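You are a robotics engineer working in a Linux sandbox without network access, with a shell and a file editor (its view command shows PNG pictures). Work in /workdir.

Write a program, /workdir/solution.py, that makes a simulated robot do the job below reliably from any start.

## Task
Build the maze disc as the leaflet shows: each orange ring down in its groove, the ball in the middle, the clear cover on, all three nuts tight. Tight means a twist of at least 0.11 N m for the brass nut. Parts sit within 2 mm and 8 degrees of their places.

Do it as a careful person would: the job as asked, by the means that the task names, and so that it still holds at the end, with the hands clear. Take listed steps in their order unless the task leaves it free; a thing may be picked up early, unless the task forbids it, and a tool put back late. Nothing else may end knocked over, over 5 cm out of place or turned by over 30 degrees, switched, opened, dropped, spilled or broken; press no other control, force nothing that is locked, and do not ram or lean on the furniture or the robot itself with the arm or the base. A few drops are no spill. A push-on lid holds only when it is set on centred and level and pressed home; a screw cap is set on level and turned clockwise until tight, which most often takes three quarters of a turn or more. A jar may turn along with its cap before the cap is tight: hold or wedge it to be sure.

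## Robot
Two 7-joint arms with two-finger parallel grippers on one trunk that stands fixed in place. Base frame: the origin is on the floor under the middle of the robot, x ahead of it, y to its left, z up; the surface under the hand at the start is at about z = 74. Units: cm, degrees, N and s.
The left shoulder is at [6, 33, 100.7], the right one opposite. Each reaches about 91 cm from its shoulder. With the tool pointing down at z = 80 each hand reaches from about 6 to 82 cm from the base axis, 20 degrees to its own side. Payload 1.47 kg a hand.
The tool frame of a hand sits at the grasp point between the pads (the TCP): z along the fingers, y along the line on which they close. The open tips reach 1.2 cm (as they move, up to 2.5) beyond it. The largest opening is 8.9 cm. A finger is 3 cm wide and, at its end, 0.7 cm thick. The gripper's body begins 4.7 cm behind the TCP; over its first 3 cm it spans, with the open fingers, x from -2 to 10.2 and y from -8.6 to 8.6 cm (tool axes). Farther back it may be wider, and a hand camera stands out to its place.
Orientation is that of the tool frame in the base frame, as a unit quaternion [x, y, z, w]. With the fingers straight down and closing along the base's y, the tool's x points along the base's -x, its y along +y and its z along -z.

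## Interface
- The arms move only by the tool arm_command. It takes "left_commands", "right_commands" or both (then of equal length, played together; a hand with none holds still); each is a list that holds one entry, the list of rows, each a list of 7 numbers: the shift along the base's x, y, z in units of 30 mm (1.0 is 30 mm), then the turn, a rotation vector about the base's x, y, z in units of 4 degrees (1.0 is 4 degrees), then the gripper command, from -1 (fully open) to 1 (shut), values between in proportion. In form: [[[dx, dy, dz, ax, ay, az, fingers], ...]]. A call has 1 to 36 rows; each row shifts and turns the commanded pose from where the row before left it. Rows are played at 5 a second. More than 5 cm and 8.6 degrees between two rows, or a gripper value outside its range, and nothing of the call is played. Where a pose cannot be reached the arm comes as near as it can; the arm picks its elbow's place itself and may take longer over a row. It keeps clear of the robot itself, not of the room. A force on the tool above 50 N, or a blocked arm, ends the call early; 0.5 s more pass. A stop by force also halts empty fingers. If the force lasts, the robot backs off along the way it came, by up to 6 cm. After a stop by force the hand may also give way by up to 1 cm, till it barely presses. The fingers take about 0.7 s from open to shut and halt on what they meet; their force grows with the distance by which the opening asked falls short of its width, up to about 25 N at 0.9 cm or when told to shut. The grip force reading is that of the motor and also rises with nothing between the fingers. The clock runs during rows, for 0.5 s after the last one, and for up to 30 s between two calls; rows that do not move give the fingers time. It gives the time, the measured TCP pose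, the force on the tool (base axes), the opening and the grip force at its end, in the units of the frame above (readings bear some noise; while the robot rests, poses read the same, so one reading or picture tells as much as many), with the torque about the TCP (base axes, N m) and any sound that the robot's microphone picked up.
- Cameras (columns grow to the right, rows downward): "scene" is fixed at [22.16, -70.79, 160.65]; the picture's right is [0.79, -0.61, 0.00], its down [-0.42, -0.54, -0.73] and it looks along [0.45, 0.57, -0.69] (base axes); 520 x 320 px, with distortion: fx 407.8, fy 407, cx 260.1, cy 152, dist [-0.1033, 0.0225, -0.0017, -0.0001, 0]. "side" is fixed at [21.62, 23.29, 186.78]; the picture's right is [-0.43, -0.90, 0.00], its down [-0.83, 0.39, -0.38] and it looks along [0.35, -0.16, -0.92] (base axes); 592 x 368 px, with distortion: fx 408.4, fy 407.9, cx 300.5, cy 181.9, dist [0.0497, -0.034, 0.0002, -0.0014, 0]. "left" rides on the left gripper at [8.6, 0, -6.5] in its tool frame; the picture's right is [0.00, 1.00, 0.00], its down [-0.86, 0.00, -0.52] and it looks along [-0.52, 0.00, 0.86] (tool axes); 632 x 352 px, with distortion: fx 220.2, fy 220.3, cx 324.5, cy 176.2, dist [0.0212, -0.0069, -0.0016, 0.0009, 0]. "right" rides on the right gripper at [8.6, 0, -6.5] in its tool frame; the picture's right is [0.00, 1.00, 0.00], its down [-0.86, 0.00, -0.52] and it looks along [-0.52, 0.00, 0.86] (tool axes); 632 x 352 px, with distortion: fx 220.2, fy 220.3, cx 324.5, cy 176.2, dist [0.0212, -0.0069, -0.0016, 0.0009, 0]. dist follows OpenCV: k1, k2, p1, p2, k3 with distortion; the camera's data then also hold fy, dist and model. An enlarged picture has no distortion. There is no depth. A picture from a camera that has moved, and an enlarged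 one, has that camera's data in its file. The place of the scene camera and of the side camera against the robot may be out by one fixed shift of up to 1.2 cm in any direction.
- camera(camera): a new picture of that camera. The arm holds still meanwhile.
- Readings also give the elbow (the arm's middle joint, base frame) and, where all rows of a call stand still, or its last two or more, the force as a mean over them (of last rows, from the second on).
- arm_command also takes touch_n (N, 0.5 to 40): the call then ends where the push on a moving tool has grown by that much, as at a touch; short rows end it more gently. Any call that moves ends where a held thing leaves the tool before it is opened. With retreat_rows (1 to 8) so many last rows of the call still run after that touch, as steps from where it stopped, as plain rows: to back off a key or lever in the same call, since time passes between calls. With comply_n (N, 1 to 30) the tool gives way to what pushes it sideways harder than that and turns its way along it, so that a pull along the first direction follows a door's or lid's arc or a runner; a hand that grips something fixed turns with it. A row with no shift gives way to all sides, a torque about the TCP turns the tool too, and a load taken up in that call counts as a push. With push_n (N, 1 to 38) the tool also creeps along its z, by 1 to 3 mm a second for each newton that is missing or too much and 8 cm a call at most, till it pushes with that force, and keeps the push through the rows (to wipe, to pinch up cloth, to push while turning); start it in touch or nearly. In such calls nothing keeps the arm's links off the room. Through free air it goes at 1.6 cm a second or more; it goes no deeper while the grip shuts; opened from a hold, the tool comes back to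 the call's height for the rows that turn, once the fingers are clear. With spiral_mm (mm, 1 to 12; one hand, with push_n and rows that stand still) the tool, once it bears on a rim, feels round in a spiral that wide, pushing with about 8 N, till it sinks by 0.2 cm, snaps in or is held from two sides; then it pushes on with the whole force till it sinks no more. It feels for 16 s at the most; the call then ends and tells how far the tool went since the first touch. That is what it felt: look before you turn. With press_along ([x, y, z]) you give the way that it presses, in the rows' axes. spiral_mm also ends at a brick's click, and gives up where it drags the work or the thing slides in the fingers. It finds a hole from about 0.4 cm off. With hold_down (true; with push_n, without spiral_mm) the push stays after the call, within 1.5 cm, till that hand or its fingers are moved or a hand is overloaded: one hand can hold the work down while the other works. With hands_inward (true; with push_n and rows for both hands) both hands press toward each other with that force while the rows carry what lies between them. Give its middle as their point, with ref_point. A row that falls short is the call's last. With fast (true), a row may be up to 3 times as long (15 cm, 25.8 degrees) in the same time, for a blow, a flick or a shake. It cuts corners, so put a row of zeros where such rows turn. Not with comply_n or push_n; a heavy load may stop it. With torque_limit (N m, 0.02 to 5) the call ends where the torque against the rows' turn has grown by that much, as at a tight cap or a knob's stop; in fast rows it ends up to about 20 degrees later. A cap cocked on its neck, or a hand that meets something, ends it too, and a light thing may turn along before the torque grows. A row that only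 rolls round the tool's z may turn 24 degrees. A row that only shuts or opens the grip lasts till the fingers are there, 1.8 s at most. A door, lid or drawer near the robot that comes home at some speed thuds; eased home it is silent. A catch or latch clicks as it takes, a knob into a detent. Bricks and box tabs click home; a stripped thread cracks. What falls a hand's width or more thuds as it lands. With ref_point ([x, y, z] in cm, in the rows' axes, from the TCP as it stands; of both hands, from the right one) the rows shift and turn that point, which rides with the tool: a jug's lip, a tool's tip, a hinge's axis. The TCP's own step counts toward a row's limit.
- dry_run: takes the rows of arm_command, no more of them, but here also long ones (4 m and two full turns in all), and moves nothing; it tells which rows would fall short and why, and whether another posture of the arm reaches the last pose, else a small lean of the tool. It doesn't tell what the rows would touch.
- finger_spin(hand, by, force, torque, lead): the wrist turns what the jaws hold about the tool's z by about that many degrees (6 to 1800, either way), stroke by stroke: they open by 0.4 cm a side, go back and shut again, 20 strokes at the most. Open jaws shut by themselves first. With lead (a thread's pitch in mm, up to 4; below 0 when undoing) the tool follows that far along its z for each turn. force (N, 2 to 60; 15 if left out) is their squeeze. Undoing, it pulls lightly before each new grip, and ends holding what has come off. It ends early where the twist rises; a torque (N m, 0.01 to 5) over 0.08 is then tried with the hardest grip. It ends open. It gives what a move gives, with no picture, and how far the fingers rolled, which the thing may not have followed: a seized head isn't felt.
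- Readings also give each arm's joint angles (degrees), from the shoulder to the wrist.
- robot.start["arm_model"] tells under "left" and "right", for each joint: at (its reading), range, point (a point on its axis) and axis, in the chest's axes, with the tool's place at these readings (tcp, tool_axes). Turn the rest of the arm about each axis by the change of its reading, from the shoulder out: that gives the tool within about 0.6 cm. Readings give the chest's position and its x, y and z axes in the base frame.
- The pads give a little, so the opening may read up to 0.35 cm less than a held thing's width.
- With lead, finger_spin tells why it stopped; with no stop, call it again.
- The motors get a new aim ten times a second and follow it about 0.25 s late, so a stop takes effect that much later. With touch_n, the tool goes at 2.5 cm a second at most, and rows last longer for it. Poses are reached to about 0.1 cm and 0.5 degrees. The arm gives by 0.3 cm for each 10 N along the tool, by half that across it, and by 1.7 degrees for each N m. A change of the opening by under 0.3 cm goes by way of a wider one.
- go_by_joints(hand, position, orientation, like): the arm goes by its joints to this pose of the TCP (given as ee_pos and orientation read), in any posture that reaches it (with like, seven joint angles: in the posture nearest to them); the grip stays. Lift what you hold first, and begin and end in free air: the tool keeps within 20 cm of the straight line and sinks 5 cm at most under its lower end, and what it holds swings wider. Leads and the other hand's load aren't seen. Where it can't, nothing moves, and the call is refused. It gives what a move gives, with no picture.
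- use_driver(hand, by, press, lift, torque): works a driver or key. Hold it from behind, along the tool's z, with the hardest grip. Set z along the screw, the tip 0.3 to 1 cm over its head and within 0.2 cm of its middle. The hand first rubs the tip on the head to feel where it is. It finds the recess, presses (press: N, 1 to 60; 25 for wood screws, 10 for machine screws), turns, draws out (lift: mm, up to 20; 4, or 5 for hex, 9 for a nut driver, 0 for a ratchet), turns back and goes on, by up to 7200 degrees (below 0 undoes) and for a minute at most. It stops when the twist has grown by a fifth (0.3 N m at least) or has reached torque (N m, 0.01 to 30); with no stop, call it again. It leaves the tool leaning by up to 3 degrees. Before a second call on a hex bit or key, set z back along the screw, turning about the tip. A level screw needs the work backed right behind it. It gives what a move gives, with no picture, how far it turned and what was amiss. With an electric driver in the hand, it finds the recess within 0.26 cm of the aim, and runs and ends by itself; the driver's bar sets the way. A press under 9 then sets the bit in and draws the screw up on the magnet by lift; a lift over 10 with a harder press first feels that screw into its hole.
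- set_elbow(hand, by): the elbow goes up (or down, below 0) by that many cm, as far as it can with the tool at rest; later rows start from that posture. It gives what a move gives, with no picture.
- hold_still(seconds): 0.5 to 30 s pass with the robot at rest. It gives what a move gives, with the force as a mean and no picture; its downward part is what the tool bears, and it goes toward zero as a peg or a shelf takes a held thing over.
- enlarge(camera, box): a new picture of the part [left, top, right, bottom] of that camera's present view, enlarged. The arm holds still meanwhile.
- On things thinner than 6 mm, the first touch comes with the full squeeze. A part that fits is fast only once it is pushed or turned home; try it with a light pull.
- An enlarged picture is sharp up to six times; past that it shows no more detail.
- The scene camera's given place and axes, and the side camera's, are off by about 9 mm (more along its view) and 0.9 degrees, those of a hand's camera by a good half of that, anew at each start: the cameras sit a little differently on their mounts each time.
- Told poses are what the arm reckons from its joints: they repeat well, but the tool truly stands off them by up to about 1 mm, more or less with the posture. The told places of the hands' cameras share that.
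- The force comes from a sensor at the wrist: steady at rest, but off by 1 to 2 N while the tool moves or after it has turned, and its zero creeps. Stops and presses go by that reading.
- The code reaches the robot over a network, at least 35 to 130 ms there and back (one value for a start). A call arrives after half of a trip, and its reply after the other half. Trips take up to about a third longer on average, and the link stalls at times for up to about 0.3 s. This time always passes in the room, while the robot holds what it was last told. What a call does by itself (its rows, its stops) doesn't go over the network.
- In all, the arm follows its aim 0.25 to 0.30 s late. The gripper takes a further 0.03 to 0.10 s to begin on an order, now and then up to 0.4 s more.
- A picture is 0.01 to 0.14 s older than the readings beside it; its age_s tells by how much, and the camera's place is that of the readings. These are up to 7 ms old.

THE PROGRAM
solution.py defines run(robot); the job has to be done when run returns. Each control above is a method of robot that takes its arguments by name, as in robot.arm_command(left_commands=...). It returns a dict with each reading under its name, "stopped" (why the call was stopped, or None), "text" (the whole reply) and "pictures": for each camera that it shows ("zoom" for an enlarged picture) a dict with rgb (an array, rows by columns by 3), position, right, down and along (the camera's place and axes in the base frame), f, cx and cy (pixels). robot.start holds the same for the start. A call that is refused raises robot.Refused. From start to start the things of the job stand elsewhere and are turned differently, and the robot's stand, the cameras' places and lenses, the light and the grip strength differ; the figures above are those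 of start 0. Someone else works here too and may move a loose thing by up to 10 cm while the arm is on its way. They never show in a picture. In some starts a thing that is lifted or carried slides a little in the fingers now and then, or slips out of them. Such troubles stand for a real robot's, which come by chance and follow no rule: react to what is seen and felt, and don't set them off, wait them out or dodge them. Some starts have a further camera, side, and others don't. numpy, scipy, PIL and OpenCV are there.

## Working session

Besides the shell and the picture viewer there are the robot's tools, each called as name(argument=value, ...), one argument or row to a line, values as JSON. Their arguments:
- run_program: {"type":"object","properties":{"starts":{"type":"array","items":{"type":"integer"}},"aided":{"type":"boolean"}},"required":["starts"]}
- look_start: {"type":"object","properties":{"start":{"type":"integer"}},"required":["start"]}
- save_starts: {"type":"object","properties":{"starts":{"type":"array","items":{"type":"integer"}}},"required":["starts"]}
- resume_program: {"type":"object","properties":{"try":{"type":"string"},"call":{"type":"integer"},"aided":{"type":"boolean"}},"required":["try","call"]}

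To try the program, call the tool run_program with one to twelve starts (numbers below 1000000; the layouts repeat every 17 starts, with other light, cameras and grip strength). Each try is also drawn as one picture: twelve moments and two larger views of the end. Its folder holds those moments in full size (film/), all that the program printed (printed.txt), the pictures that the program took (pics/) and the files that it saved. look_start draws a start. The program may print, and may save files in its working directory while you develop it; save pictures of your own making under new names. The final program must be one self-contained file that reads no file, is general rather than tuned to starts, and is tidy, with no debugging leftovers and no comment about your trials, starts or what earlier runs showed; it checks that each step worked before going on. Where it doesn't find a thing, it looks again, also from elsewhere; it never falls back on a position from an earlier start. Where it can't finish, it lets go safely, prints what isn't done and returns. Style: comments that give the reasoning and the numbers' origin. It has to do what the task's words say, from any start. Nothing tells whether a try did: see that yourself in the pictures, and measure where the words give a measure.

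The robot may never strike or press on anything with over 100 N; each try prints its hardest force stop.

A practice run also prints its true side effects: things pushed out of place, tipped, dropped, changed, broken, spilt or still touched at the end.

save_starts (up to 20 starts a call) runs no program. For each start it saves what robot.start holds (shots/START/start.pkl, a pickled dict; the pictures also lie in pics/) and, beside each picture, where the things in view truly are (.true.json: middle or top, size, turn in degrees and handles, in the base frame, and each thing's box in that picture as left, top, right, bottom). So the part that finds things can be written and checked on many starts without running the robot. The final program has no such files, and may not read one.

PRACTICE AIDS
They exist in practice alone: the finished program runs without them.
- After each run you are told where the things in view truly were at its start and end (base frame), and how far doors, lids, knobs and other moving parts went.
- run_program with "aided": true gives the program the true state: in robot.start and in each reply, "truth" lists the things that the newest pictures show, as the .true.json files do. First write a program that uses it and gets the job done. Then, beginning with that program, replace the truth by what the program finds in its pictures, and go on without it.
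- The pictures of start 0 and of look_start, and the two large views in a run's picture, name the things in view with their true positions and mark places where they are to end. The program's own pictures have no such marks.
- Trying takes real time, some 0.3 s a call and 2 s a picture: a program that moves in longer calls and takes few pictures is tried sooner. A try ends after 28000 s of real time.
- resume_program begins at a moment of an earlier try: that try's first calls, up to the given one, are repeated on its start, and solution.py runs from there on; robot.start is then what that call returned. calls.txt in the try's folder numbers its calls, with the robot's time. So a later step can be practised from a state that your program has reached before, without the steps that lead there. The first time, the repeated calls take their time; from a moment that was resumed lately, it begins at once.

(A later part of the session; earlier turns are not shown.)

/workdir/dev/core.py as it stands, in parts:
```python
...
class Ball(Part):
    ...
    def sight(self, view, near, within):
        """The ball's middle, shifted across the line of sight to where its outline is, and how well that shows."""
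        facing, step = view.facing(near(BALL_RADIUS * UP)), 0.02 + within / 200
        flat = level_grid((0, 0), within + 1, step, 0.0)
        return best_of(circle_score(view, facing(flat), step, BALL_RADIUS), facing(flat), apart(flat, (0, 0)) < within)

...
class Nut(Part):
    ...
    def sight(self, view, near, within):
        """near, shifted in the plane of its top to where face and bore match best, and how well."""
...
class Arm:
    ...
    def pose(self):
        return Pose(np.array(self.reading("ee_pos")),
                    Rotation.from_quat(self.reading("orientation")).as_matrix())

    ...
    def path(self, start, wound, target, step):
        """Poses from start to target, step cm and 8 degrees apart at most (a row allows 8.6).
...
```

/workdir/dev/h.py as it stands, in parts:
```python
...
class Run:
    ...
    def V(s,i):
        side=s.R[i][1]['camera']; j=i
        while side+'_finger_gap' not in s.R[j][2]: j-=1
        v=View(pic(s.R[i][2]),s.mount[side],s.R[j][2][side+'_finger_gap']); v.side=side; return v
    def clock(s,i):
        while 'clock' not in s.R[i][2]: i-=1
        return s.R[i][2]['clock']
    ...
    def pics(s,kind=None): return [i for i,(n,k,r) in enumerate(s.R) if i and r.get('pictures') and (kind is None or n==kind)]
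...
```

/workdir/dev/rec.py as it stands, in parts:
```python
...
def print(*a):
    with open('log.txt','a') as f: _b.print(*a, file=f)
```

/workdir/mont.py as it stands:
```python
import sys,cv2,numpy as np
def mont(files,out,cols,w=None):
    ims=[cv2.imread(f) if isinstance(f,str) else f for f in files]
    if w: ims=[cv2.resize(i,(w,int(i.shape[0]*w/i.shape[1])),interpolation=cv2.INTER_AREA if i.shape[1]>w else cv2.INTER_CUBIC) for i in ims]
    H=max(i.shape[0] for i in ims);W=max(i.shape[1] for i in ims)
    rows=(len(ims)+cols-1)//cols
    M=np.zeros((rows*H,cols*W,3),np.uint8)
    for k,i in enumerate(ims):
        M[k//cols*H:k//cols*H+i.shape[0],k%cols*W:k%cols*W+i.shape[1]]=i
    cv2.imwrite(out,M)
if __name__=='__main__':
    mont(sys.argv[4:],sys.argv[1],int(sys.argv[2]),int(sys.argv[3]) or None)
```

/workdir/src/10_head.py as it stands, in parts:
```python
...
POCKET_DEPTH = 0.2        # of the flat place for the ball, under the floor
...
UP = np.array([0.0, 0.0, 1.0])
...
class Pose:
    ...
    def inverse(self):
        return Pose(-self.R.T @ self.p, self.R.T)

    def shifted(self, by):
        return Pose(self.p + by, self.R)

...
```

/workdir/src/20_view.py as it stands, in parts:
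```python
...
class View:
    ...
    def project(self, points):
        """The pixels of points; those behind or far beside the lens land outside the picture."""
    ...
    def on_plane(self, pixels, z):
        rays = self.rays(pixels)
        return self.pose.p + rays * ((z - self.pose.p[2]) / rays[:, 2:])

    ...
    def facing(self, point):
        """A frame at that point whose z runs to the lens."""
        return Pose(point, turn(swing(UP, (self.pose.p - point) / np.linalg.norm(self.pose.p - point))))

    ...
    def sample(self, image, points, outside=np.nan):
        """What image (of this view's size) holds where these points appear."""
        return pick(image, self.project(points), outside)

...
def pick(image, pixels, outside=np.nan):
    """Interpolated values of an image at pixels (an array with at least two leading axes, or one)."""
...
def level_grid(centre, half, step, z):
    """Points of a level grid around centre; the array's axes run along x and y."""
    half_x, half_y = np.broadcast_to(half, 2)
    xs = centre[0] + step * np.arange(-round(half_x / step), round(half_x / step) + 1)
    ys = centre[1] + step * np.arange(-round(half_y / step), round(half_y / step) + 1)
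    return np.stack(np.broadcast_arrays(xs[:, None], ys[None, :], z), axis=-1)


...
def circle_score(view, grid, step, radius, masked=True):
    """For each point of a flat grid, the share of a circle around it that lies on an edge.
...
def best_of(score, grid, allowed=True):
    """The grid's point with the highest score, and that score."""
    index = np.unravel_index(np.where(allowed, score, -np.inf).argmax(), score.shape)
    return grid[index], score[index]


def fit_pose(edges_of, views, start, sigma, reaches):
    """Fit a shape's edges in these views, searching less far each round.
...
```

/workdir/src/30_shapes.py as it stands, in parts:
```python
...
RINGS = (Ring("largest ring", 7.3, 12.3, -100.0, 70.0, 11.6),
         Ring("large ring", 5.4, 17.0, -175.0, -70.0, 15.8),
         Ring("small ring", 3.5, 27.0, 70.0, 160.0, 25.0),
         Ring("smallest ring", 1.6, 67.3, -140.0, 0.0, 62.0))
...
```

```bash
cd /workdir && cat src/80_job.py; cat dev/rec.py dev/probe.py dev/h.py dev/ed.py dev/sum.sh
```

```text
# ------------------------------------------------------------------------------ the job
class Job(Hands):
    """The leaflet's steps, each followed by its check."""

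    # ---- getting ready
    def find_dish(self):
        """Its middle, to about 2 cm. If the arms hide it, they move aside, and then look along the table."""
        def views():
            yield from (View(picture) for picture in self.link.robot.start["pictures"].values())
            for arm in self.arms:
                self.park(arm)
            yield View(self.link.call("camera", camera="scene")["pictures"]["scene"])
            for y in (15, 40, -15, -40):
                point = np.array([58.0, y, TABLE_GUESS])
                arm = self.nearest_arm(point)
                self.travel(arm, arm.facing(point, 40, 25))
                yield arm.look()

        for view in views():
            centre, score = spot_dish(view, TABLE_GUESS + FLOOR_HEIGHT)
            print("  dish", centre, score)  #D
            if score > 0.7:
                return centre
        raise Hopeless("the dish is nowhere to be seen")

    def views_of_dish(self, arm, centre, stations):
        views = []
        arm.set_fingers(FULL_OPENING, wait=False)
        for winding, lean, distance in stations:
            pose = arm.facing(centre, distance, winding, lean)
            while arm.slack(pose) < 2:
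                pose = pose.shifted(radial(bearing(arm.shoulder - centre)))
            self.travel(arm, pose)
            views.append(arm.look_at(around(centre, RIM_RADII[1] + 1.5, RIM_HEIGHT)))
        return views

    def feel(self, point, reach):
        """The height of the surface within reach cm of point, felt with the builder's shut fingers, or None."""
        arm = self.builder
        above = point + (reach + fingertip(0)) * UP
        arm.set_fingers(0, wait=False)
        self.travel(arm, Pose.tool(above, arm.yaw_for(above, np.clip(arm.wound(), 30, 330))))
        return arm.pose.p[2] - fingertip(0) if arm.advance(2 * reach, newtons=3) else None

    def calibrate_builder(self, centre):
        """Returns the dish's pose as the builder's calibrated camera has it."""
        arm = self.builder
        # Four rolls tell the camera's shift from the dish's; two leans tell its height from its pitch.
        views = self.views_of_dish(arm, centre, ((25, 0, 21), (110, 0, 21), (200, 0, 21), (290, 0, 21),
                                                 (180, -20, 21), (25, 15, 22)))
        centre = np.r_[align_dish(views[0], centre).p[:2], centre[2]]
        # Halfway out, the shut fingers span the grooves.
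        floor = self.feel(centre + 4.5 * radial(bearing(arm.shoulder - centre)), 3.0)
        if floor is None:
            raise Hopeless("the dish's floor is not where it seems to be")
        centre[2] = floor
        arm.mount, dish, share = calibrate(views, Pose.level(centre), np.array([3, 3, 0.02, 30]))
        print("  calibrated", arm.side, arm.mount, dish.p, dish.yaw, share)  #D
        if share < 0.7:
            raise Hopeless("the dish's grooves cannot be made out")
        return dish

    def prepare(self):
        """Calibrate both hand cameras on the empty dish, and find the parts."""
        dish = Pose.level(self.find_dish())
        for arm in self.arms:
            arm.raise_elbow()
        # The farthest stud is only just within reach, so the exact place decides which arm builds.
        for _ in self.arms:
            if self.builder is not self.nearest_arm(dish.p):
                self.builder = self.nearest_arm(dish.p)
                dish = self.calibrate_builder(dish.p)
        self.bench.set_dish(dish)
        helper = next(arm for arm in self.arms if arm is not self.builder)
        views = self.views_of_dish(helper, dish.p, ((25, 8, 26), (60, 8, 26), (110, 0, 26)))
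        helper.mount = calibrate(views, dish, np.array([0.05, 0.05, 0.05, 0.1]))[0]
        print("  calibrated", helper.side, helper.mount)  #D
        self.survey()
        print("  survey", [(part.name, None if part.missing else part.pose.p) for part in self.bench.parts], self.link.readings["clock"])  #D
        print("  leaflets", np.array(self.bench.leaflets).round().tolist())  #D

    # ---- what all steps share
    def present(self, part, height):
        """Hold the part that high over its seat, knowing how it sits in the fingers.

        It is measured over the plain table, since one orange ring cannot be told from another
        behind it. Over the dish a look confirms that it has not slid since.
        Returns that look and the seat in the dish's frame.
        """
        arm, bench = self.builder, self.bench
        load, plain = arm.load, arm.pose
        for attempt in range(4):
            if attempt:     # each time with something else behind it
                self.travel(arm, plain.shifted(attempt * (2 * UP + 3 * radial(bearing(arm.shoulder - plain.p)))))
            held = part.gauge(arm, load.held, bench.rings_beside(part))
            if held is None:
                continue
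            off = load.grip.hand @ held
            print("    gauge", off.p * 10, turn_vector(off.R))  #D
            if apart(off.p, (0, 0)) > part.leeway[0] or off.tilt > part.leeway[1]:
                raise Trouble(f"the {part.name} has slid in the fingers")
            load.held = held
            cost, seat = self.seat_for(part, held.inverse(), load.grip.width)
            if not np.isfinite(cost):
                raise Trouble(f"the {part.name} cannot be put in as it is held")
            self.travel(arm, seat.shifted(height * UP) @ held.inverse())
            view = arm.look_at(part.outline(arm.pose @ held, 0.5), part.outline(seat, 2.0))
            pose = part.confirm(view.without(bench.rings_beside(part)), view.tool @ held)
            if pose:
                load.held = view.tool.inverse() @ pose
                return view, bench.dish.inverse() @ seat
        raise Trouble(f"it is unclear how the {part.name} sits in the fingers")

    def press_home(self, seat, drop, circles):
        """Lower the load onto its seat from drop cm above. Press lightly and move it in ever wider
        circles, each a radius and a twist, while it rides on an edge. True once it is within 1 mm."""
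        arm = self.builder
        hand = seat @ arm.load.held.inverse()
        arm.settle(hand.shifted(drop * UP), within=0.05)
        arm.advance(drop + 0.5, newtons=3, step=0.1)
        print("    touch", hand.error_to(arm.pose) * [10, 10, 10, 1, 1, 1], arm.reading("ft_force"))  #D
        phase = np.arange(0.0, 721.0, 40.0)
        for radius, twist in circles:
            path = np.c_[radius * radial(phase), np.zeros((len(phase), 2)), twist * np.sin(np.radians(1.5 * phase))]
            why = arm.play(np.diff(path, axis=0, prepend=0, append=0), push_n=5,
                           ref_point=((arm.pose @ arm.load.held).p - arm.pose.p).tolist())
            print("    circle", radius, why, hand.error_to(arm.pose) * [10, 10, 10, 1, 1, 1], arm.reading("ft_force"))  #D
            if why:
                raise Trouble(f"the {arm.load.part.name} could not be pressed in ({why})")
            if (arm.pose @ arm.load.held).p[2] < seat.p[2] + 0.1:
                # A hand that still pressed would spring down by 2 mm as it opens. A stop by touch eases it.
                arm.advance(0.5, newtons=1.5, step=0.1)
                arm.go(arm.pose.backed(0.12))
                print("    eased", hand.error_to(arm.pose) * [10, 10, 10, 1, 1, 1], arm.reading("ft_force"))  #D
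                return True
        return False

    # ---- the steps
    def fit_ring(self, ring):
        arm, bench = self.builder, self.bench
        # 2.4 cm up, its foot clears the rings that are in.
        view, seat = self.present(ring, 2.4)
        # The dish has a little play on its plate. Seen beside the ring, the arm's own error drops out too.
        view = view.without([(ring, view.tool @ arm.load.held), *bench.rings_beside(ring)])
        dish, share = fit_pose(DISH.edges, [view], bench.dish, np.array([0.1, 0.1, 0.01, 0.01, 0.01, 0.3]), (0.2, 0.1))
        print("    dish", bench.dish.error_to(dish) * [10, 10, 10, 1, 1, 1], share)  #D
        if share > 0.6:
            bench.dish = Pose.level([*dish.p[:2], bench.dish.p[2]], dish.yaw)
        twist = np.degrees(0.05 / ring.radius)
        if not self.press_home(bench.dish @ seat, GROOVE_DEPTH + 0.2, [(0.05 * k, twist * k) for k in (1, 2, 3, 4)]):
            raise Trouble(f"the {ring.name} does not drop into its groove")
        self.let_go(arm, arm.load.grip.narrow)
        ring.pose, ring.fitted = bench.dish @ seat, True
        self.check_rings()

    def check_rings(self):
        """Look at every ring that is in, since a finger may have lifted a neighbour.

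        Two looks from opposite sides tell a ring's height: out of its groove it stands 3 mm higher.
        """
        arm, bench = self.builder, self.bench
        views = {ring: [] for ring in bench.rings if ring.fitted}
        arm.set_fingers(FULL_OPENING, wait=False)
        for winding in sorted((30, 200), key=lambda winding: abs(winding - arm.wound())):
            self.travel(arm, arm.facing(bench.dish.p, 20, winding, -8))
            for ring in views:
                views[ring].append(arm.look_at(ring.outline(ring.pose, 1.0)).without(bench.rings_beside(ring)))
        for ring in views:
            seat = bench.dish @ ring.seats[0]
            pose, share = fit_pose(ring.upper_edges, views[ring], seat, FREE, (0.16, 0.16, 0.12, 0.08))
            off = seat.inverse() @ pose
            highest = off(around(np.zeros(3), ring.radius))[:, 2].max()
            print("    check", ring.name, off.p * 10, turn_vector(off.R), round(highest * 10, 2), round(share, 2))  #D
            ring.fitted = share > 0.6 and highest < GROOVE_DEPTH / 2 and apart(off.p, (0, 0)) < 0.2
            ring.pose = seat if ring.fitted else pose
            if not ring.fitted:
                print(f"The {ring.name} is not down in its groove.")

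    def drop_ball(self, ball):
        """The fingers do not fit inside the smallest ring, so the ball falls the last 1.6 cm."""
        arm, bench = self.builder, self.bench
        seat = bench.dish @ self.present(ball, 2.0)[1]
        arm.settle(seat @ arm.load.held.inverse(), within=0.05)
        self.let_go(arm, 2.0)
        pocket = bench.dish.shifted(-POCKET_DEPTH * UP)
        self.look_down(arm, pocket.p, 19)
        pose = ball.measure(arm.look_at(ball.outline(pocket, 2.0)), pocket)
        print("    ball", pose and (pose.p - pocket.p) * 10)  #D
        if pose is None or apart(pose.p, pocket.p) > 0.18:
            raise Hopeless("the ball is not in the middle")
        ball.pose, ball.fitted = pose, True

    def set_cover(self, cover):
        arm, bench = self.builder, self.bench
        above_studs = STUD_TOP - RIM_HEIGHT + 0.3
        seat = bench.dish @ self.present(cover, above_studs + 1.5)[1]
        if not self.press_home(seat, above_studs, [(0.1 * k, 0.7 * k) for k in (1, 2, 3)]):
            raise Trouble("the cover does not drop over the studs")
        self.let_go(arm, arm.load.grip.opening)
        view = arm.look()
        pose, share = fit_pose(cover.edges, [view], seat, FREE * NO_YAW, (0.6, 0.3, 0.15, 0.1))
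        print("    cover check", seat.error_to(pose) * [10, 10, 10, 1, 1, 1], share)  #D
        if share < 0.35 or np.linalg.norm(pose.p - seat.p) > 0.25 or pose.tilt > 1.2:
            raise Trouble("the cover does not lie flat on the dish")
        cover.pose, cover.fitted = seat, True

    def screw_on(self, nut):
        arm, bench = self.builder, self.bench
        view, seat = self.present(nut, 3.0)
        seat, tip = bench.dish @ seat, bench.dish(nut.stud)
        seen = find_stud(view, tip)
        shift = 0 * tip if seen is None else seen - tip
        seat = seat.shifted(shift)
        arm.settle(seat.at_height(tip[2] + 0.3) @ arm.load.held.inverse(), within=0.05)
        arm.advance(1.0, newtons=3, step=0.1)
        print("    touch", ((arm.pose @ arm.load.held).p - tip - shift) * 10)  #D
        why = arm.play(np.zeros((3, 6)), push_n=6, spiral_mm=2)
        print("    spiral", why, ((arm.pose @ arm.load.held).p - tip - shift) * 10)  #D
        held, arm.load, nut.pose = arm.load.held, None, seat
        why = None
        # A call makes about three turns; the stud has thread for about six.
        for _ in range(5):
            # Half as much again as the 0.11 N m asked for, since the wrist's reading is rough.
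            reply = self.link.call("finger_spin", hand=arm.side, by=1800, torque=0.17, lead=STUD_PITCH_MM)
            why = reply["stopped"]
            print("    spin", why, reply.get("fingers rolled"), ((arm.pose @ held).p - seat.p) * 10, reply.get("sound"), np.array(arm.reading("joint angles")))  #D
            if why:
                break
        arm.set_fingers(3.2)
        arm.go(bench.over(arm.pose), step=1.0)
        top = self.feel(seat.p + NUT_HEIGHT * UP, 1.0)
        print("    nut check", top and (top - seat.p[2] - NUT_HEIGHT) * 10)  #D
        if top is None or top < tip[2] + 0.3:
            nut.missing = True
            raise Trouble(f"{nut.name} is not on its stud")
        if "torque asked" not in (why or "") or top > seat.p[2] + NUT_HEIGHT + 0.15:
            raise Hopeless(f"{nut.name} did not come tight on the cover ({why})")
        nut.fitted = True

    def build(self):
        """Always do the first step that is not done, anew after a slip, a missed grip or a failed check."""
        bench = self.bench
        self.prepare()
        steps = {Ring: self.fit_ring, Ball: self.drop_ball, Cover: self.set_cover, Nut: self.screw_on}
        attempts = dict.fromkeys(bench.parts, 0)
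        while part := next((part for part in bench.parts if not part.fitted), None):
            attempts[part] += 1
            if attempts[part] > 8:
                raise Hopeless(f"the {part.name} could not be fitted in eight attempts")
            try:
                self.recover()
                self.fetch(part)
                steps[type(part)](part)
                print(f"FITTED {part.name} t={self.link.readings['clock']}")  #D
            except Trouble as trouble:
                print(f"Trying again: {trouble}.")

    def leave(self):
        """Set down whatever is still held, and take both hands away."""
        for action in (self.recover, *(functools.partial(self.park, arm) for arm in self.arms)):
            with contextlib.suppress(Trouble):
                action()


def run(robot):
    job = Job(robot)
    try:
        job.build()
    except (Trouble, Hopeless) as reason:
        print(f"Stopped: {reason}.")
    job.leave()
    undone = [part.name for part in job.bench.parts if not part.fitted]
    print(f"Not fitted: {', '.join(undone)}." if undone else "The maze disc is built and its nuts are tight.")


# ======================= development wrapper (not part of the solution)
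import pickle as _pk, time as _time
np.set_printoptions(precision=2, suppress=True, linewidth=160)
class _Rec:
    def __init__(s, robot):
        s._r = robot; s.start = robot.start; s.Refused = robot.Refused; s._n = 0
        s._f = open('rec.pkl', 'wb'); s._dump('start', {}, robot.start)
    def _dump(s, name, kw, r):
        r = dict(r)
        if 'pictures' in r:
            r['pictures'] = {k: {**p, 'rgb': cv2.imencode('.png', p['rgb'], [cv2.IMWRITE_PNG_COMPRESSION, 1])[1] if name == 'start' else None} for k, p in r['pictures'].items()}
        _pk.dump((name, kw, r), s._f); s._f.flush()
    def __getattr__(s, name):
        fn = getattr(s._r, name)
        def call(**kw):
            r = fn(**kw); s._n += 1; s._dump(name, kw, r); return r
        return call
_run = run
def run(robot):
    _run(_Rec(robot))
import builtins as _b
def print(*a):
    with open('log.txt','a') as f: _b.print(*a, file=f)


# ===== dev: where is the ball after each step
def _probe(job, label):
    arm, d = job.builder, job.bench.dish
    arm.set_fingers(FULL_OPENING, wait=False)
    for w in (30, 110):
        t = arm.facing(d.p + .4 * UP, 19, w, 12)
        job.travel(arm, t)
        arm.look_at(around(d.p, 3.5, 2))
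    print("PROBE", label, job.link.readings["clock"])
def _wrap(name):
    f = getattr(Job, name)
    def g(self, part):
        f(self, part); _probe(self, part.name)
    setattr(Job, name, g)
for _n in ("drop_ball", "set_cover", "screw_on"): _wrap(_n)
from rp import *
import core
from core import *
class Run:
    def __init__(s,d):
        s.d=d; s.R=records(d); L=open(f'/workdir/runs/{d}/log.txt').read()
        s.log=L; s.mount={'left':np.zeros(6),'right':np.zeros(6)}
        for side,x in re.findall(r'calibrated (\w+) \[([^\]]*)\]',L): s.mount[side]=np.array(x.split(),float)
        g=re.findall(r'calibrated (?:\w+ )?\[[^\]]*\] \[([^\]]*)\] (\S+)',L)
        if g: s.dish=Pose.level(np.array(g[-1][0].split(),float),float(g[-1][1]))
        m=[np.array(x.split(),float) for x in re.findall(r'calibrated \[([^\]]*)\]',L)]
        if len(m)>1: s.mount=dict(zip(('left','right'),m if [k['camera'] for n,k,r in s.R if n=='enlarge'][0]=='left' else m[::-1]))
        s.start=int(d.split('start')[1].split('_')[0])
    def V(s,i):
        side=s.R[i][1]['camera']; j=i
        while side+'_finger_gap' not in s.R[j][2]: j-=1
        v=View(pic(s.R[i][2]),s.mount[side],s.R[j][2][side+'_finger_gap']); v.side=side; return v
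    def clock(s,i):
        while 'clock' not in s.R[i][2]: i-=1
        return s.R[i][2]['clock']
    def fitted(s): return {n:float(t) for n,t in re.findall(r'FITTED (.*) t=(\S+)',s.log)}
    def show(s,I,cols=3,w=632,out='/workdir/dev/o.png'): os.system(f'cd /workdir; python3 mont.py {out} {cols} {w} '+' '.join(list(s.R[i][2]['pictures'].values())[0]['file'] for i in I))
    def calls(s,t0,t1,side='left'):
        for i,(n,k,r) in enumerate(s.R):
            if i and t0<=s.clock(i)<=t1:
                if 'left_ee_pos' not in r: print(i,n); continue
                rows=k.get(side+'_commands',[[]])[0]
                print(i,n[:6],r['clock'],len(rows),rows and round(rows[-1][6],2),{a:b for a,b in k.items() if a in('touch_n','push_n','spiral_mm')} or '',r[side+'_ee_pos'],r[side+'_finger_gap'],r[side+'_grip_force'],r[side+'_ft_force'],r.get('sound') or '',(r['stopped'] or '')[:70])
    def pics(s,kind=None): return [i for i,(n,k,r) in enumerate(s.R) if i and r.get('pictures') and (kind is None or n==kind)]
def overlay(v,e,pose,k=2):
    im=cv2.resize(bgr(v),None,fx=k,fy=k,interpolation=cv2.INTER_CUBIC)
    ok=abs(e.misfit(pose))<max(.05,.8/e.scale)
    dots(im,e.pixels[ok],(255,0,0),k); dots(im,e.pixels[~ok],(255,0,255),k); return im
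def surveys():
    for d in sorted(glob.glob('/workdir/runs/01[12]_start*')):
        r=Run(os.path.basename(d)); r.notes=pickle.load(open(d+'/notes.pkl','rb')); yield r
def sub(p,*pairs):
    p='/workdir/src/'+p; s=open(p).read()
    for a,b in pairs:
        if isinstance(a,tuple):
            i=s.index(a[0]); j=s.index(a[1],i) if a[1] else len(s); s=s[:i]+b+s[j:]
        else:
            assert s.count(a)==1,(p,s.count(a),a); s=s.replace(a,b)
    open(p,'w').write(s)
for d in /workdir/runs/$1_start*; do echo "== ${d##*/}"; grep "Trying\|Stopped\|not down\|Not fitted\|is built\|Traceback" $d/log.txt | sed 's/; the commanded.*//' | cut -c1-150 | uniq -c; done
```

```bash
cd /workdir && ls runs | tail -12; ls runs/015_start71 | head; grep -n "FITTED\|PROBE\|ball" runs/015_start71/log.txt | tail -24; head -5 runs/015_start71/calls.txt; cat dev/b2.py; cat dev/rp.py
```

```text
014_start68
014_start69
014_start70
015_start71
015_start72
015_start73
015_start74
015_start75
015_start76
015_start77
015_start78
015_start79
calls.txt
film
film.png
log.txt
pics
printed.txt
rec.pkl
solution.py
54:  survey [('largest ring', array([ 43.75, -19.25,  74.06])), ('large ring', array([ 67.93, -38.91,  74.02])), ('small ring', array([71.66, 29.09, 74.  ])), ('smallest ring', array([ 42.3 , -34.04,  73.97])), ('ball', array([74.36, -4.53, 73.96])), ('cover', array([45.78, 31.21, 75.07])), ('nut 1', array([66.45, 17.6 , 73.96])), ('nut 2', array([86.47, 30.28, 73.96])), ('nut 3', array([74.7 , 41.35, 73.96]))] 143.8
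71:FITTED largest ring t=198.4
95:FITTED large ring t=299.6
113:FITTED small ring t=345.7
139:FITTED smallest ring t=438.4
140:  take ball right at [74.48 -4.5  76.86] lean -10 winding 188 slack 2.5 t=449.8
141:      ball share 0.78214574 127.543976
146:  put down ball [44.48 -5.98 73.96] 12
147:  take ball left at [44.48 -5.98 76.74] lean 0 winding 208 slack 17.7 t=492.8
148:      ball share 0.7622489 123.2791
153:      ball aloft share 0.5531299
155:      ball aloft share 0.44295275
158:      ball share 0.9095472 149.469
159:    ball [0.3 0.3 0. ]
160:PROBE ball 544.9
161:FITTED ball t=544.9
177:PROBE cover 591.7
178:FITTED cover t=591.7
196:PROBE nut 1 794.0
197:FITTED nut 1 t=794.0
221:PROBE nut 2 1018.8
222:FITTED nut 2 t=1018.8
240:PROBE nut 3 1222.7
241:FITTED nut 3 t=1222.7
1 1.2 s go_by_joints
2 2.7 s go_by_joints
3 6.7 s arm_command
4 14.5 s arm_command
5 18.5 s arm_command
from h import *
core.print=lambda *a:None
rows=[]
for st in (71,73,74,79):
    r=Run(f'015_start{st}'); T=[float(t) for t in re.findall(r'PROBE .* (\S+)\n',r.log)]
    row=[]
    for t in T:
        i=[i for i in r.pics() if r.clock(i)<=t+.05][-2]; v=r.V(i)
        g=v.facing(r.dish.p+.4*UP)(level_grid((0,0),2.0,.0125,0))
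        row.append(v.sample(v.rgb,g,0)[::-1,::-1,::-1].astype(np.uint8))
    rows.append(np.hstack(row))
cv2.imwrite('o.png',np.vstack(rows))
import pickle,glob,cv2,numpy as np,sys,json,re,os
sys.path.insert(0,'/workdir'); from mont import mont
np.set_printoptions(precision=2,suppress=True,linewidth=170)
def records(d):
    d='/workdir/runs/'+d; out=[]
    files=[f for f in sorted(glob.glob(d+'/pics/*.png'),key=lambda f:int(os.path.basename(f).split('_')[0])) if not os.path.basename(f).startswith('000_')]
    with open(d+'/rec.pkl','rb') as f:
        while True:
            try: name,kw,r=pickle.load(f)
            except Exception: break
            for k,p in r.get('pictures',{}).items():
                if name=='start': p['rgb']=cv2.imdecode(p['rgb'],1)
                else: p['file']=files.pop(0)
            out.append((name,kw,r))
    return out
def pic(r):
    p=dict(list(r['pictures'].values())[0]); p['rgb']=cv2.imread(p['file'])[...,::-1].copy(); return p
class Refused(Exception): pass
class End(BaseException): pass
class Replay:
    Refused=Refused
    def __init__(s,d): s.R=records(d); s.start=s.R[0][2]; s.i=0
    def __getattr__(s,name):
        def call(**kw):
            s.i+=1
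            if s.i>=len(s.R): raise End('end of record')
            n,k,r=s.R[s.i]
            if n!=name: raise End(f'call {s.i}: recorded {n}, asked {name}')
            if r.get('pictures'): r=dict(r,pictures={list(r['pictures'])[0]:pic(r)})
            return r
        return call
def views(d):
    import core
    m=pickle.load(open(f'/workdir/runs/{d}/cal.pkl','rb')); out=[]
    for n,k,r in records(d)[1:]:
        if r.get('pictures'):
            v=core.View(pic(r),m[0] if k['camera']=='left' else m[1],8.89); v.side=k['camera']; v.kind=n; out.append(v)
    return out,core.Pose.level(m[2],m[3])
def truth(s):
    sys.path.insert(0,'/workdir'); import tr
    T=tr.truth(s%17,'/workdir/shots')
    if s%17==3: T.append({'name':'steel ball','centre':[74.3,-4.5,74.6]})
    return T
def bgr(v): return np.ascontiguousarray(v.rgb[...,::-1].astype(np.uint8))
def dots(im,uv,col=(0,0,255),k=1):
    for u in np.reshape(uv,(-1,2)):
        if np.isfinite(u).all() and abs(u).max()<5000: cv2.circle(im,(int(round((u[0]+.5)*k-.5)),int(round((u[1]+.5)*k-.5))),1 if k>1 else 0,col,-1)
    return im
```

```bash
cd /workdir && grep -n " 54[0-9]\.[0-9] s" runs/015_start71/calls.txt; cd dev; python3 - <<'E'
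from h import *
r=Run('015_start71')
i=[i for i in r.pics() if r.clock(i)<=544.95][-1]
print(i,r.R[i][1], r.dish.p, r.dish.yaw)
E
cat /workdir/runs/015_start71/printed.txt | tail -30
```

```text
267:267 541.1 s go_by_joints
268:268 544.9 s arm_command
269:269 545.0 s enlarge
270:270 546.0 s arm_command
271:271 547.0 s arm_command
269 {'camera': 'left', 'box': [251, 139, 390, 217]} [60.48  2.02 75.46] 0.24374451569932878
```

```bash
cd /workdir && cp solution.py dev/sol_backup_015.py && cat > solution.py <<'E'
def run(robot):
    for k in range(9):
        robot.enlarge(camera='left', box=[251, 139, 390, 217])
        for _ in range(3):
            r = robot.hold_still(seconds=30)
    robot.enlarge(camera='left', box=[251, 139, 390, 217])
    print(r['clock'])
E
```

```text
(no output)
```

resume_program(
  try="015_start71",
  call=269,
)

```text
start 71: the program ran to its end; ended at 1371 s after 37 calls; force stops 0; side effects: none; picture: runs/016_start71/film.png
truly, at the start (base frame, cm): smallest maze ring middle [42.7, -33.7, 74.9], turned 126.0 degrees; small maze ring middle [71.7, 29.0, 74.9], turned -77.0 degrees; large maze ring middle [68.0, -39.3, 74.9], turned 98.0 degrees; largest maze ring middle [43.9, -19.2, 74.9], turned -78.0 degrees; steel ball middle [74.3, -4.5, 74.6], turned -175.0 degrees; clear cover middle [45.9, 31.3, 75.9], turned -68.0 degrees; brass nut middle [74.7, 41.4, 74.7], turned -150.0 degrees; brass nut middle [86.5, 30.3, 74.7], turned 128.0 degrees; brass nut middle [66.5, 17.5, 74.7], turned 125.0 degrees; tower pole middle [55.0, 70.0, 76.9], turned -90.0 degrees; lamp module middle [56.0, 60.0, 76.1], turned -90.0 degrees; ball holder middle [73.5, -14.0, 74.6], turned -90.0 degrees; lamp module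 middle [67.0, 59.0, 76.1], turned -90.0 degrees; tower lid middle [67.0, 69.5, 74.8], turned -90.0 degrees; maze dish middle [60.5, 2.0, 76.4], turned -90.0 degrees
truly, at the end (base frame, cm): smallest maze ring middle [60.0, 1.8, 76.0], turned -89.0 degrees; small maze ring middle [60.5, 1.8, 76.0], turned -91.0 degrees; large maze ring middle [60.5, 2.4, 76.0], turned -90.0 degrees; largest maze ring middle [60.6, 2.0, 76.0], turned -90.0 degrees; steel ball middle [60.4, 2.0, 75.9], turned -175.0 degrees; clear cover middle [45.9, 31.3, 75.9], turned -68.0 degrees; brass nut middle [74.7, 41.4, 74.7], turned -150.0 degrees; brass nut middle [86.5, 30.3, 74.7], turned 128.0 degrees; brass nut middle [66.5, 17.5, 74.7], turned 125.0 degrees; maze dish middle [60.5, 2.0, 76.4], turned -90.0 degrees; ball holder middle [73.5, -14.0, 74.6], turned -90.0 degrees; leaflet middle [89.7, -0.7, 87.3], turned -90.0 degrees; cover rest middle [53.8, 26.9, 74.6], turned -95.0 degrees
1370.9
```

```bash
cd /workdir && ls runs/016_start71/pics | tail -22 | head -30; cd dev; python3 - <<'E'
from h import *
core.print=lambda *a:None
r=Run('015_start71'); v0=r.V(269)
fs=sorted(glob.glob('/workdir/runs/016_start71/pics/*zoom*.png'),key=lambda f:int(os.path.basename(f).split('_')[0]))[-10:]
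b=Ball(); pocket=r.dish.shifted(-POCKET_DEPTH*UP); ims=[]
for f in fs:
    v=copy.copy(v0); v.rgb=cv2.imread(f)[...,::-1].astype(np.float32); v.derived={}
    m,s=b.sight(v,pocket,0.6); m=v.on_plane(v.project(m),pocket.p[2]+.6)[0]
    print(os.path.basename(f),(m-pocket.p)[:2]*10,round(float(s),2))
    g=v.facing(r.dish.p+.4*UP)(level_grid((0,0),2.0,.0125,0)); ims.append(v.sample(v.rgb,g,0)[::-1,::-1,::-1].astype(np.uint8))
cv2.imwrite('o.png',np.hstack([ims[0],ims[4],ims[9]]))
E
```

```text
310_zoom.json
310_zoom.png
311_zoom.json
311_zoom.png
317_zoom.json
317_zoom.png
323_zoom.json
323_zoom.png
328_zoom.json
328_zoom.png
334_zoom.json
334_zoom.png
339_zoom.json
339_zoom.png
345_zoom.json
345_zoom.png
350_zoom.json
350_zoom.png
355_zoom.json
355_zoom.png
360_zoom.json
360_zoom.png
311_zoom.png [-0.67  0.58] 0.58
317_zoom.png [-0.67  0.58] 0.57
323_zoom.png [-0.67  0.58] 0.56
328_zoom.png [-0.65  0.9 ] 0.56
334_zoom.png [-0.67  0.58] 0.57
339_zoom.png [-0.65  0.9 ] 0.57
345_zoom.png [-0.65  0.9 ] 0.57
350_zoom.png [-0.65  0.9 ] 0.56
355_zoom.png [-0.65  0.9 ] 0.56
360_zoom.png [-0.65  0.9 ] 0.57
```

```bash
cd /workdir && cat > solution.py <<'E'
def run(robot):
    rows = [[0, 0, 0.2, 0, 0, 0, -1]] * 18 + [[0, 0, -0.2, 0, 0, 0, -1]] * 18
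    for k in range(6):
        robot.enlarge(camera='left', box=[251, 139, 390, 217])
        for _ in range(13):
            r = robot.arm_command(right_commands=[rows])
    robot.enlarge(camera='left', box=[251, 139, 390, 217])
    print(r['clock'])
E
```

```text
(no output)
```

resume_program(
  try="015_start71",
  call=269,
)

```text
start 71: the program ran to its end; ended at 1154 s after 85 calls; force stops 0; side effects: none; picture: runs/017_start71/film.png
truly, at the start (base frame, cm): smallest maze ring middle [42.7, -33.7, 74.9], turned 126.0 degrees; small maze ring middle [71.7, 29.0, 74.9], turned -77.0 degrees; large maze ring middle [68.0, -39.3, 74.9], turned 98.0 degrees; largest maze ring middle [43.9, -19.2, 74.9], turned -78.0 degrees; steel ball middle [74.3, -4.5, 74.6], turned -175.0 degrees; clear cover middle [45.9, 31.3, 75.9], turned -68.0 degrees; brass nut middle [74.7, 41.4, 74.7], turned -150.0 degrees; brass nut middle [86.5, 30.3, 74.7], turned 128.0 degrees; brass nut middle [66.5, 17.5, 74.7], turned 125.0 degrees; tower pole middle [55.0, 70.0, 76.9], turned -90.0 degrees; lamp module middle [56.0, 60.0, 76.1], turned -90.0 degrees; ball holder middle [73.5, -14.0, 74.6], turned -90.0 degrees; lamp module middle [67.0, 59.0, 76.1], turned -90.0 degrees; tower lid middle [67.0, 69.5, 74.8], turned -90.0 degrees; maze dish middle [60.5, 2.0, 76.4], turned -90.0 degrees
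truly, at the end (base frame, cm): smallest maze ring middle [60.0, 1.8, 76.0], turned -89.0 degrees; small maze ring middle [60.5, 1.8, 76.0], turned -91.0 degrees; large maze ring middle [60.5, 2.4, 76.0], turned -90.0 degrees; largest maze ring middle [60.6, 2.0, 76.0], turned -90.0 degrees; steel ball middle [60.4, 2.0, 75.9], turned -175.0 degrees; clear cover middle [45.9, 31.3, 75.9], turned -68.0 degrees; brass nut middle [74.7, 41.4, 74.7], turned -150.0 degrees; brass nut middle [86.5, 30.3, 74.7], turned 128.0 degrees; brass nut middle [66.5, 17.5, 74.7], turned 125.0 degrees; maze dish middle [60.5, 2.0, 76.4], turned -90.0 degrees; ball holder middle [73.5, -14.0, 74.6], turned -90.0 degrees; leaflet middle [89.7, -0.7, 87.3], turned -90.0 degrees; cover rest middle [53.8, 26.9, 74.6], turned -95.0 degrees
1153.7
```

```bash
cd /workdir/dev; cat b1.py; python3 b1.py 2>&1 | tail -45
```

```text
from h import *
core.print=lambda *a:None
tiles=[]
for st in range(63,71):
    r=Run(f'014_start{st}'); F=r.fitted()
    i=[i for i in r.pics() if r.clock(i)<=F['ball']+.05][-1]
    v=r.V(i); ball=Ball(); pocket=r.dish.shifted(-.2*UP)
    p=ball.measure(v,pocket)
    ring,sh=fit_pose(RINGS[3].upper_edges,[v],r.dish@RINGS[3].seats[0],np.array([.3,.3,.01,.02,.02,3]),(.16,.12,.08))
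    print(st,i,(p.p-r.dish.p)*10,(ring.p-r.dish.p)*10,round(sh,2),v.pose.p-r.dish.p)
    g=level_grid(r.dish.p,2.2,.011,r.dish.p[2]+.4)
    im=v.sample(v.rgb,g,0)[::-1,::-1,::-1].astype(np.uint8).copy()
    c=200-np.array([(p.p-r.dish.p)[1],(p.p-r.dish.p)[0]])/.011
    cv2.circle(im,tuple(int(x) for x in c),int(.6/.011),(255,0,0),1)
    tiles.append(im)
cv2.imwrite('o.png',np.vstack([np.hstack(tiles[:4]),np.hstack(tiles[4:])]))
63 289 [ 0.6  1.5 -2. ] [ 0.72  0.3  -3.02] 0.92 [ 0.3  -0.64 18.84]
64 276 [ 0.3  0.3 -2. ] [ 0.91  0.72 -3.01] 0.98 [-0.5   0.1  19.85]
65 292 [ 0.3  0.6 -2. ] [ 0.28  0.26 -2.99] 0.99 [ 0.16  0.56 19.06]
66 291 [ 0.9  0.3 -2. ] [ 0.59  0.61 -3.  ] 1.0 [-0.42 -0.03 18.63]
67 314 [ 1.2 -0.3 -2. ] [ 0.01 -0.37 -3.02] 0.99 [ 0.16 -0.06 18.56]
68 274 [ 0.6  0.9 -2. ] [ 1.27  0.16 -3.09] 0.98 [ 0.6  -0.13 19.29]
69 268 [-0.6 -0.3 -2. ] [ 1.07 -0.13 -3.01] 0.99 [ 0.19  0.35 18.85]
70 264 [ 1.2  0.6 -2. ] [ 0.6  -0.31 -3.03] 0.98 [-0.16  0.1  18.11]
```

```bash
cd /workdir; sed -n '161,245p' runs/015_start71/log.txt | cut -c1-210
```

```text
FITTED ball t=544.9
  take cover left at [45.47 31.23 78.24] lean 0 winding 168 slack 35.3 t=547.0
      cover 0.62842476 0.7661290322580645 [45.92 31.26 74.97] 5.611112105908493
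    look (array([45.92, 31.26, 74.97]), np.float64(-0.0), np.float64(5.6), array([ 1.46,  0.54, -0.99])) [ 11.3  -5.3  -9.  149.   -1.   30.8 -11.8]
      settle 0.85/0.25
      settle 0.35/0.25
    grip False 2.16 2.2 27.7 [-0.26 -0.57 -0.35]
      cover aloft share 0.9354838709677419
      holes 22.5 0.5762940061106111 0.08792749750091988
    gauge [-0.03  0.06 -0.72] [-0.25  0.04 22.58]
    confirm 0.9130434782608695 0.14534021068165937
      settle 0.81/0.51 0.46/0.41 0.63/0.50 0.56/0.20
    touch [ 0.8  -0.43 -0.39 -0.1  -0.17  0.01] [0.0, 0.1, -0.3]
    circle 0.1 None [ 0.8  -0.43 -0.49  0.01 -0.21  0.11] [-1.0, 0.6, 4.4]
    eased [ 0.6  -0.23 -0.29  0.05 -0.1   0.11] [0.1, -0.2, -1.3]
    cover check [ 0.71 -0.38  0.28  0.12  0.28  0.  ] 0.6761133603238867
PROBE cover 591.7
FITTED cover t=591.7
  take nut 1 left at [66.45 17.6  77.  ] lean 0 winding 239 slack 10.1 t=593.8
      nut share 0.99434376
    look (array([66.47, 17.54, 73.97]), np.float64(0.0), np.float64(0.0), array([ 0.17, -0.61,  0.07])) [ 25.9  38.9 -15.2  85.5  11.3  57.3  52.7]
      settle 0.81/0.18
      settle 0.66/0.52
    grip False 1.95 2.0 27.8 [0.62 0.37 0.89]
      nut aloft share 1.0
    gauge [-0.1   0.09  1.17] [-0.43  0.81  0.07]
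    confirm 0.9491525423728814 0.13000020789322822
      stud [ 0.   -0.45  0.  ] 0.98412365
      settle 0.61/0.15 1.18/0.15 1.42/0.50 0.81/0.18
    touch [-0.14  0.19 -5.16]
    spiral stopped in row 3 (left hand): it sank and bears again, or is held from two sides; the commanded pose is now the measured one [-0.13  0.4  -5.35]
    spin None 1080.0 [0.48 0.71 1.46] None [  11.9   62.4   28.8   53.3  -27.1   67.4 -159.3]
    spin None 1080.0 [ 0.55  1.84 -0.53] None [  11.1   62.3   29.6   54.3  -27.5   66.7 -159.5]
    spin the twist at the wrist rose to the torque asked for 27.0 [-0.01  1.54 -0.25] None [27.2 59.2 -3.3 54.4  4.  64.3 32.6]
    nut check -1.1613620186493279
PROBE nut 1 794.0
FITTED nut 1 t=794.0
  take nut 2 left at [86.16 30.37 77.13] lean -30 winding 167 slack 3.0 t=801.5
      nut share 0.9899827
    look (array([86.47, 30.25, 73.97]), np.float64(-0.0), np.float64(0.0), array([-0.05, -0.36,  0.06])) [ -2.   50.3   3.4  76.   11.5  25.2 -24.3]
      settle 0.53/0.25
      settle 0.44/0.25
    grip False 1.95 2.0 28.2 [-0.16  0.23 -0.34]
  put down nut 2 [60.48 46.02 73.96] 15
  take nut 2 left at [60.48 46.02 77.  ] lean 0 winding 196 slack 16.4 t=825.6
      nut share 0.9954449
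    look (array([60.57, 46.05, 73.97]), np.float64(14.8), np.float64(0.0), array([0.82, 0.28, 0.06])) [ -5.5  26.1  -8.8 105.    4.8  49.2  13. ]
      settle 0.44/0.32
      settle 0.67/0.58
    grip False 2.0 2.0 27.8 [ 0.17 -0.04  0.09]
      nut aloft share 1.0
    gauge [0.06 0.32 0.73] [ 1.35 -0.01 -0.36]
    confirm 0.9333333333333333 0.03749353699089973
      stud [-0.3 -0.3  0. ] 0.9788823
      settle 0.62/0.49 0.47/0.52 0.64/0.39 0.74/0.21
    touch [ 0.59 -0.29 -5.07]
    spiral None [ 0.17  0.21 -5.97]
    spin None 1130.0 [-1.5  -1.37  0.13] None [ -15.2   35.5   44.6  108.7  -32.    48.9 -168.7]
    spin the twist at the wrist rose to the torque asked for 1030.0 [-0.77 -1.19 -2.26] None [ -2.8  30.5  29.8 109.4 -19.1  45.3 -95.4]
    nut check -0.9613620186492255
PROBE nut 2 1018.8
FITTED nut 2 t=1018.8
  take nut 3 left at [74.7  41.35 77.  ] lean 0 winding 203 slack 3.3 t=1020.9
      nut share 0.9940044
    look (array([74.71, 41.36, 73.97]), np.float64(-0.0), np.float64(0.0), array([0.07, 0.16, 0.07])) [  2.   55.8 -17.2  56.7  15.1  69.3  16.9]
      settle 0.53/0.29
      settle 0.62/0.47
    grip False 2.0 2.0 27.7 [0.11 0.13 0.59]
      nut aloft share 1.0
    gauge [-0.01  0.07  1.01] [-0.49 -0.02  0.45]
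    confirm 0.9833333333333333 0.14104782801700566
      stud [ 2.55 -0.3   0.  ] 0.8150743
      settle 0.85/0.33 0.68/0.19 0.65/0.19 0.39/0.30
    touch [-0.09 -0.02 -5.02]
    spiral stopped in row 3 (left hand): it sank and bears again, or is held from two sides; the commanded pose is now the measured one [-0.13  0.02 -5.32]
    spin None 1090.0 [0.39 0.23 2.88] None [   8.6   49.4   40.8   83.9  -35.    58.5 -164.2]
    spin None 1080.0 [-1.66  0.91  1.89] None [   6.9   49.6   42.5   85.1  -36.    57.8 -164.7]
    spin the twist at the wrist rose to the torque asked for 27.0 [-1.78  0.82  2.09] None [33.3 40.8  5.8 86.4 -3.5 51.5 18.3]
    nut check -0.9613620186492255
PROBE nut 3 1222.7
FITTED nut 3 t=1222.7
The maze disc is built and its nuts are tight.
```

```bash
cd /workdir/dev; cat > b3.py <<'E'
from h import *
core.print=lambda *a:None
b=Ball()
for st in (71,73,74,75,76,78,79):
    r=Run(f'015_start{st}'); T=[(n,float(t)) for n,t in re.findall(r'PROBE (.*) (\S+)\n',r.log)]
    out=[]
    for n,t in T:
        I=[i for i in r.pics() if r.clock(i)<=t+.05][-2:]; V=[r.V(i) for i in I]
        ring,sh=fit_pose(RINGS[3].upper_edges,V,r.dish@RINGS[3].seats[0],np.array([.3,.3,.01,.02,.02,3]),(.16,.16,.12,.08))
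        g=level_grid((0,0),1.4,.02,0); tot=0
        pocket=r.dish.p+.4*UP
        # score on a level grid of ball centres
        C=level_grid(pocket,.6,.02,pocket[2])
        for v in V:
            f=v.facing(pocket); fl=level_grid((0,0),1.6,.02,0); s=circle_score(v,f(fl),.02,.6)
            q=f.inverse()(v.pose.p+(C-v.pose.p)*(np.linalg.norm(pocket-v.pose.p)/((C-v.pose.p)@-f.R[:,2]))[...,None])
            tot=tot+pick(s,(q[...,:2]/.02+80)[...,::-1])
        m,s=best_of(tot,C)
        out.append(f"{n[:5]:5s} b{np.round((m-r.dish.p)[:2]*10,1)} r{np.round((ring.p-r.dish.p)[:2]*10,1)}{ring.yaw:4.1f}")
    print(st,' | '.join(out))
E
python3 b3.py; python3 b2.py
```

```text
71 ball  b[-1.  -0.2] r[-0.3 -0.4] 0.8 | cover b[-1.2 -1.4] r[-0.4 -0.6] 0.9 | nut 1 b[3.8 3.6] r[-0.   0.5] 1.4 | nut 2 b[-0.8  4. ] r[-0.3  0.4] 2.3 | nut 3 b[-1.2  4. ] r[-0.8  0.1] 0.9
73 ball  b[-0.4  0.6] r[ 0.8 -0.1] 0.8 | cover b[-0.4  3.4] r[0.9 0. ] 0.8 | nut 1 b[-1.8  3.2] r[-0.3 -0.2] 1.3 | nut 2 b[-2.2  3.2] r[-0.5 -0.4] 2.3 | nut 3 b[-3.4 -0.6] r[ 0.2 -0.2] 1.0
74 ball  b[0.4 0.2] r[ 0.4 -0.5]-0.2 | cover b[2.8 0.2] r[ 0.5 -0.5]-0.1 | nut 1 b[-1.4  3.8] r[-0.   0.5] 0.8 | nut 2 b[-2.   3.6] r[-0.6  0.2] 2.3 | nut 3 b[-2.2  3.2] r[-0.6  0.2] 1.2
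75 ball  b[ 0.6 -0.6] r[ 0.4 -0.2]-0.2 | cover b[2.8 2.4] r[ 0.5 -0.2]-0.1 | nut 1 b[2.4 5. ] r[-0.1 -0.1]-0.4 | nut 2 b[2.6 3.4] r[-0.1  0.3]-0.1 | nut 3 b[2. 3.] r[-0.7  0.2]-1.1
76 ball  b[ 0.2 -0.4] r[-0.1 -0.2] 0.7 | cover b[3.  3.2] r[-0.  -0.3] 0.7 | nut 1 b[-1. -1.] r[0.  0.1] 1.0 | nut 2 b[-1.4 -0.6] r[-0.4  0.4] 1.4 | nut 3 b[-2.6  2.8] r[-0.6  0. ] 0.1
78 ball  b[0.2 0.4] r[0.7 0.1] 0.9 | cover b[0.6 3.8] r[0.8 0.2] 1.0 | nut 1 b[-0.2  4.4] r[0.6 0.4] 1.6 | nut 2 b[-0.6  6. ] r[-0.2  0.3] 1.7 | nut 3 b[-0.8  5.8] r[-0.2  0.5] 0.7
79 ball  b[ 0.  -0.6] r[ 0.4 -0.6] 1.1 | cover b[3.  2.6] r[0.3 0.1] 1.2 | nut 1 b[-0.6  3.6] r[ 0.1 -0.3] 1.3 | nut 2 b[-1.2  3.4] r[-0.5 -0.8] 2.4 | nut 3 b[-1.4  4. ] r[-0.2  0. ] 1.8
```

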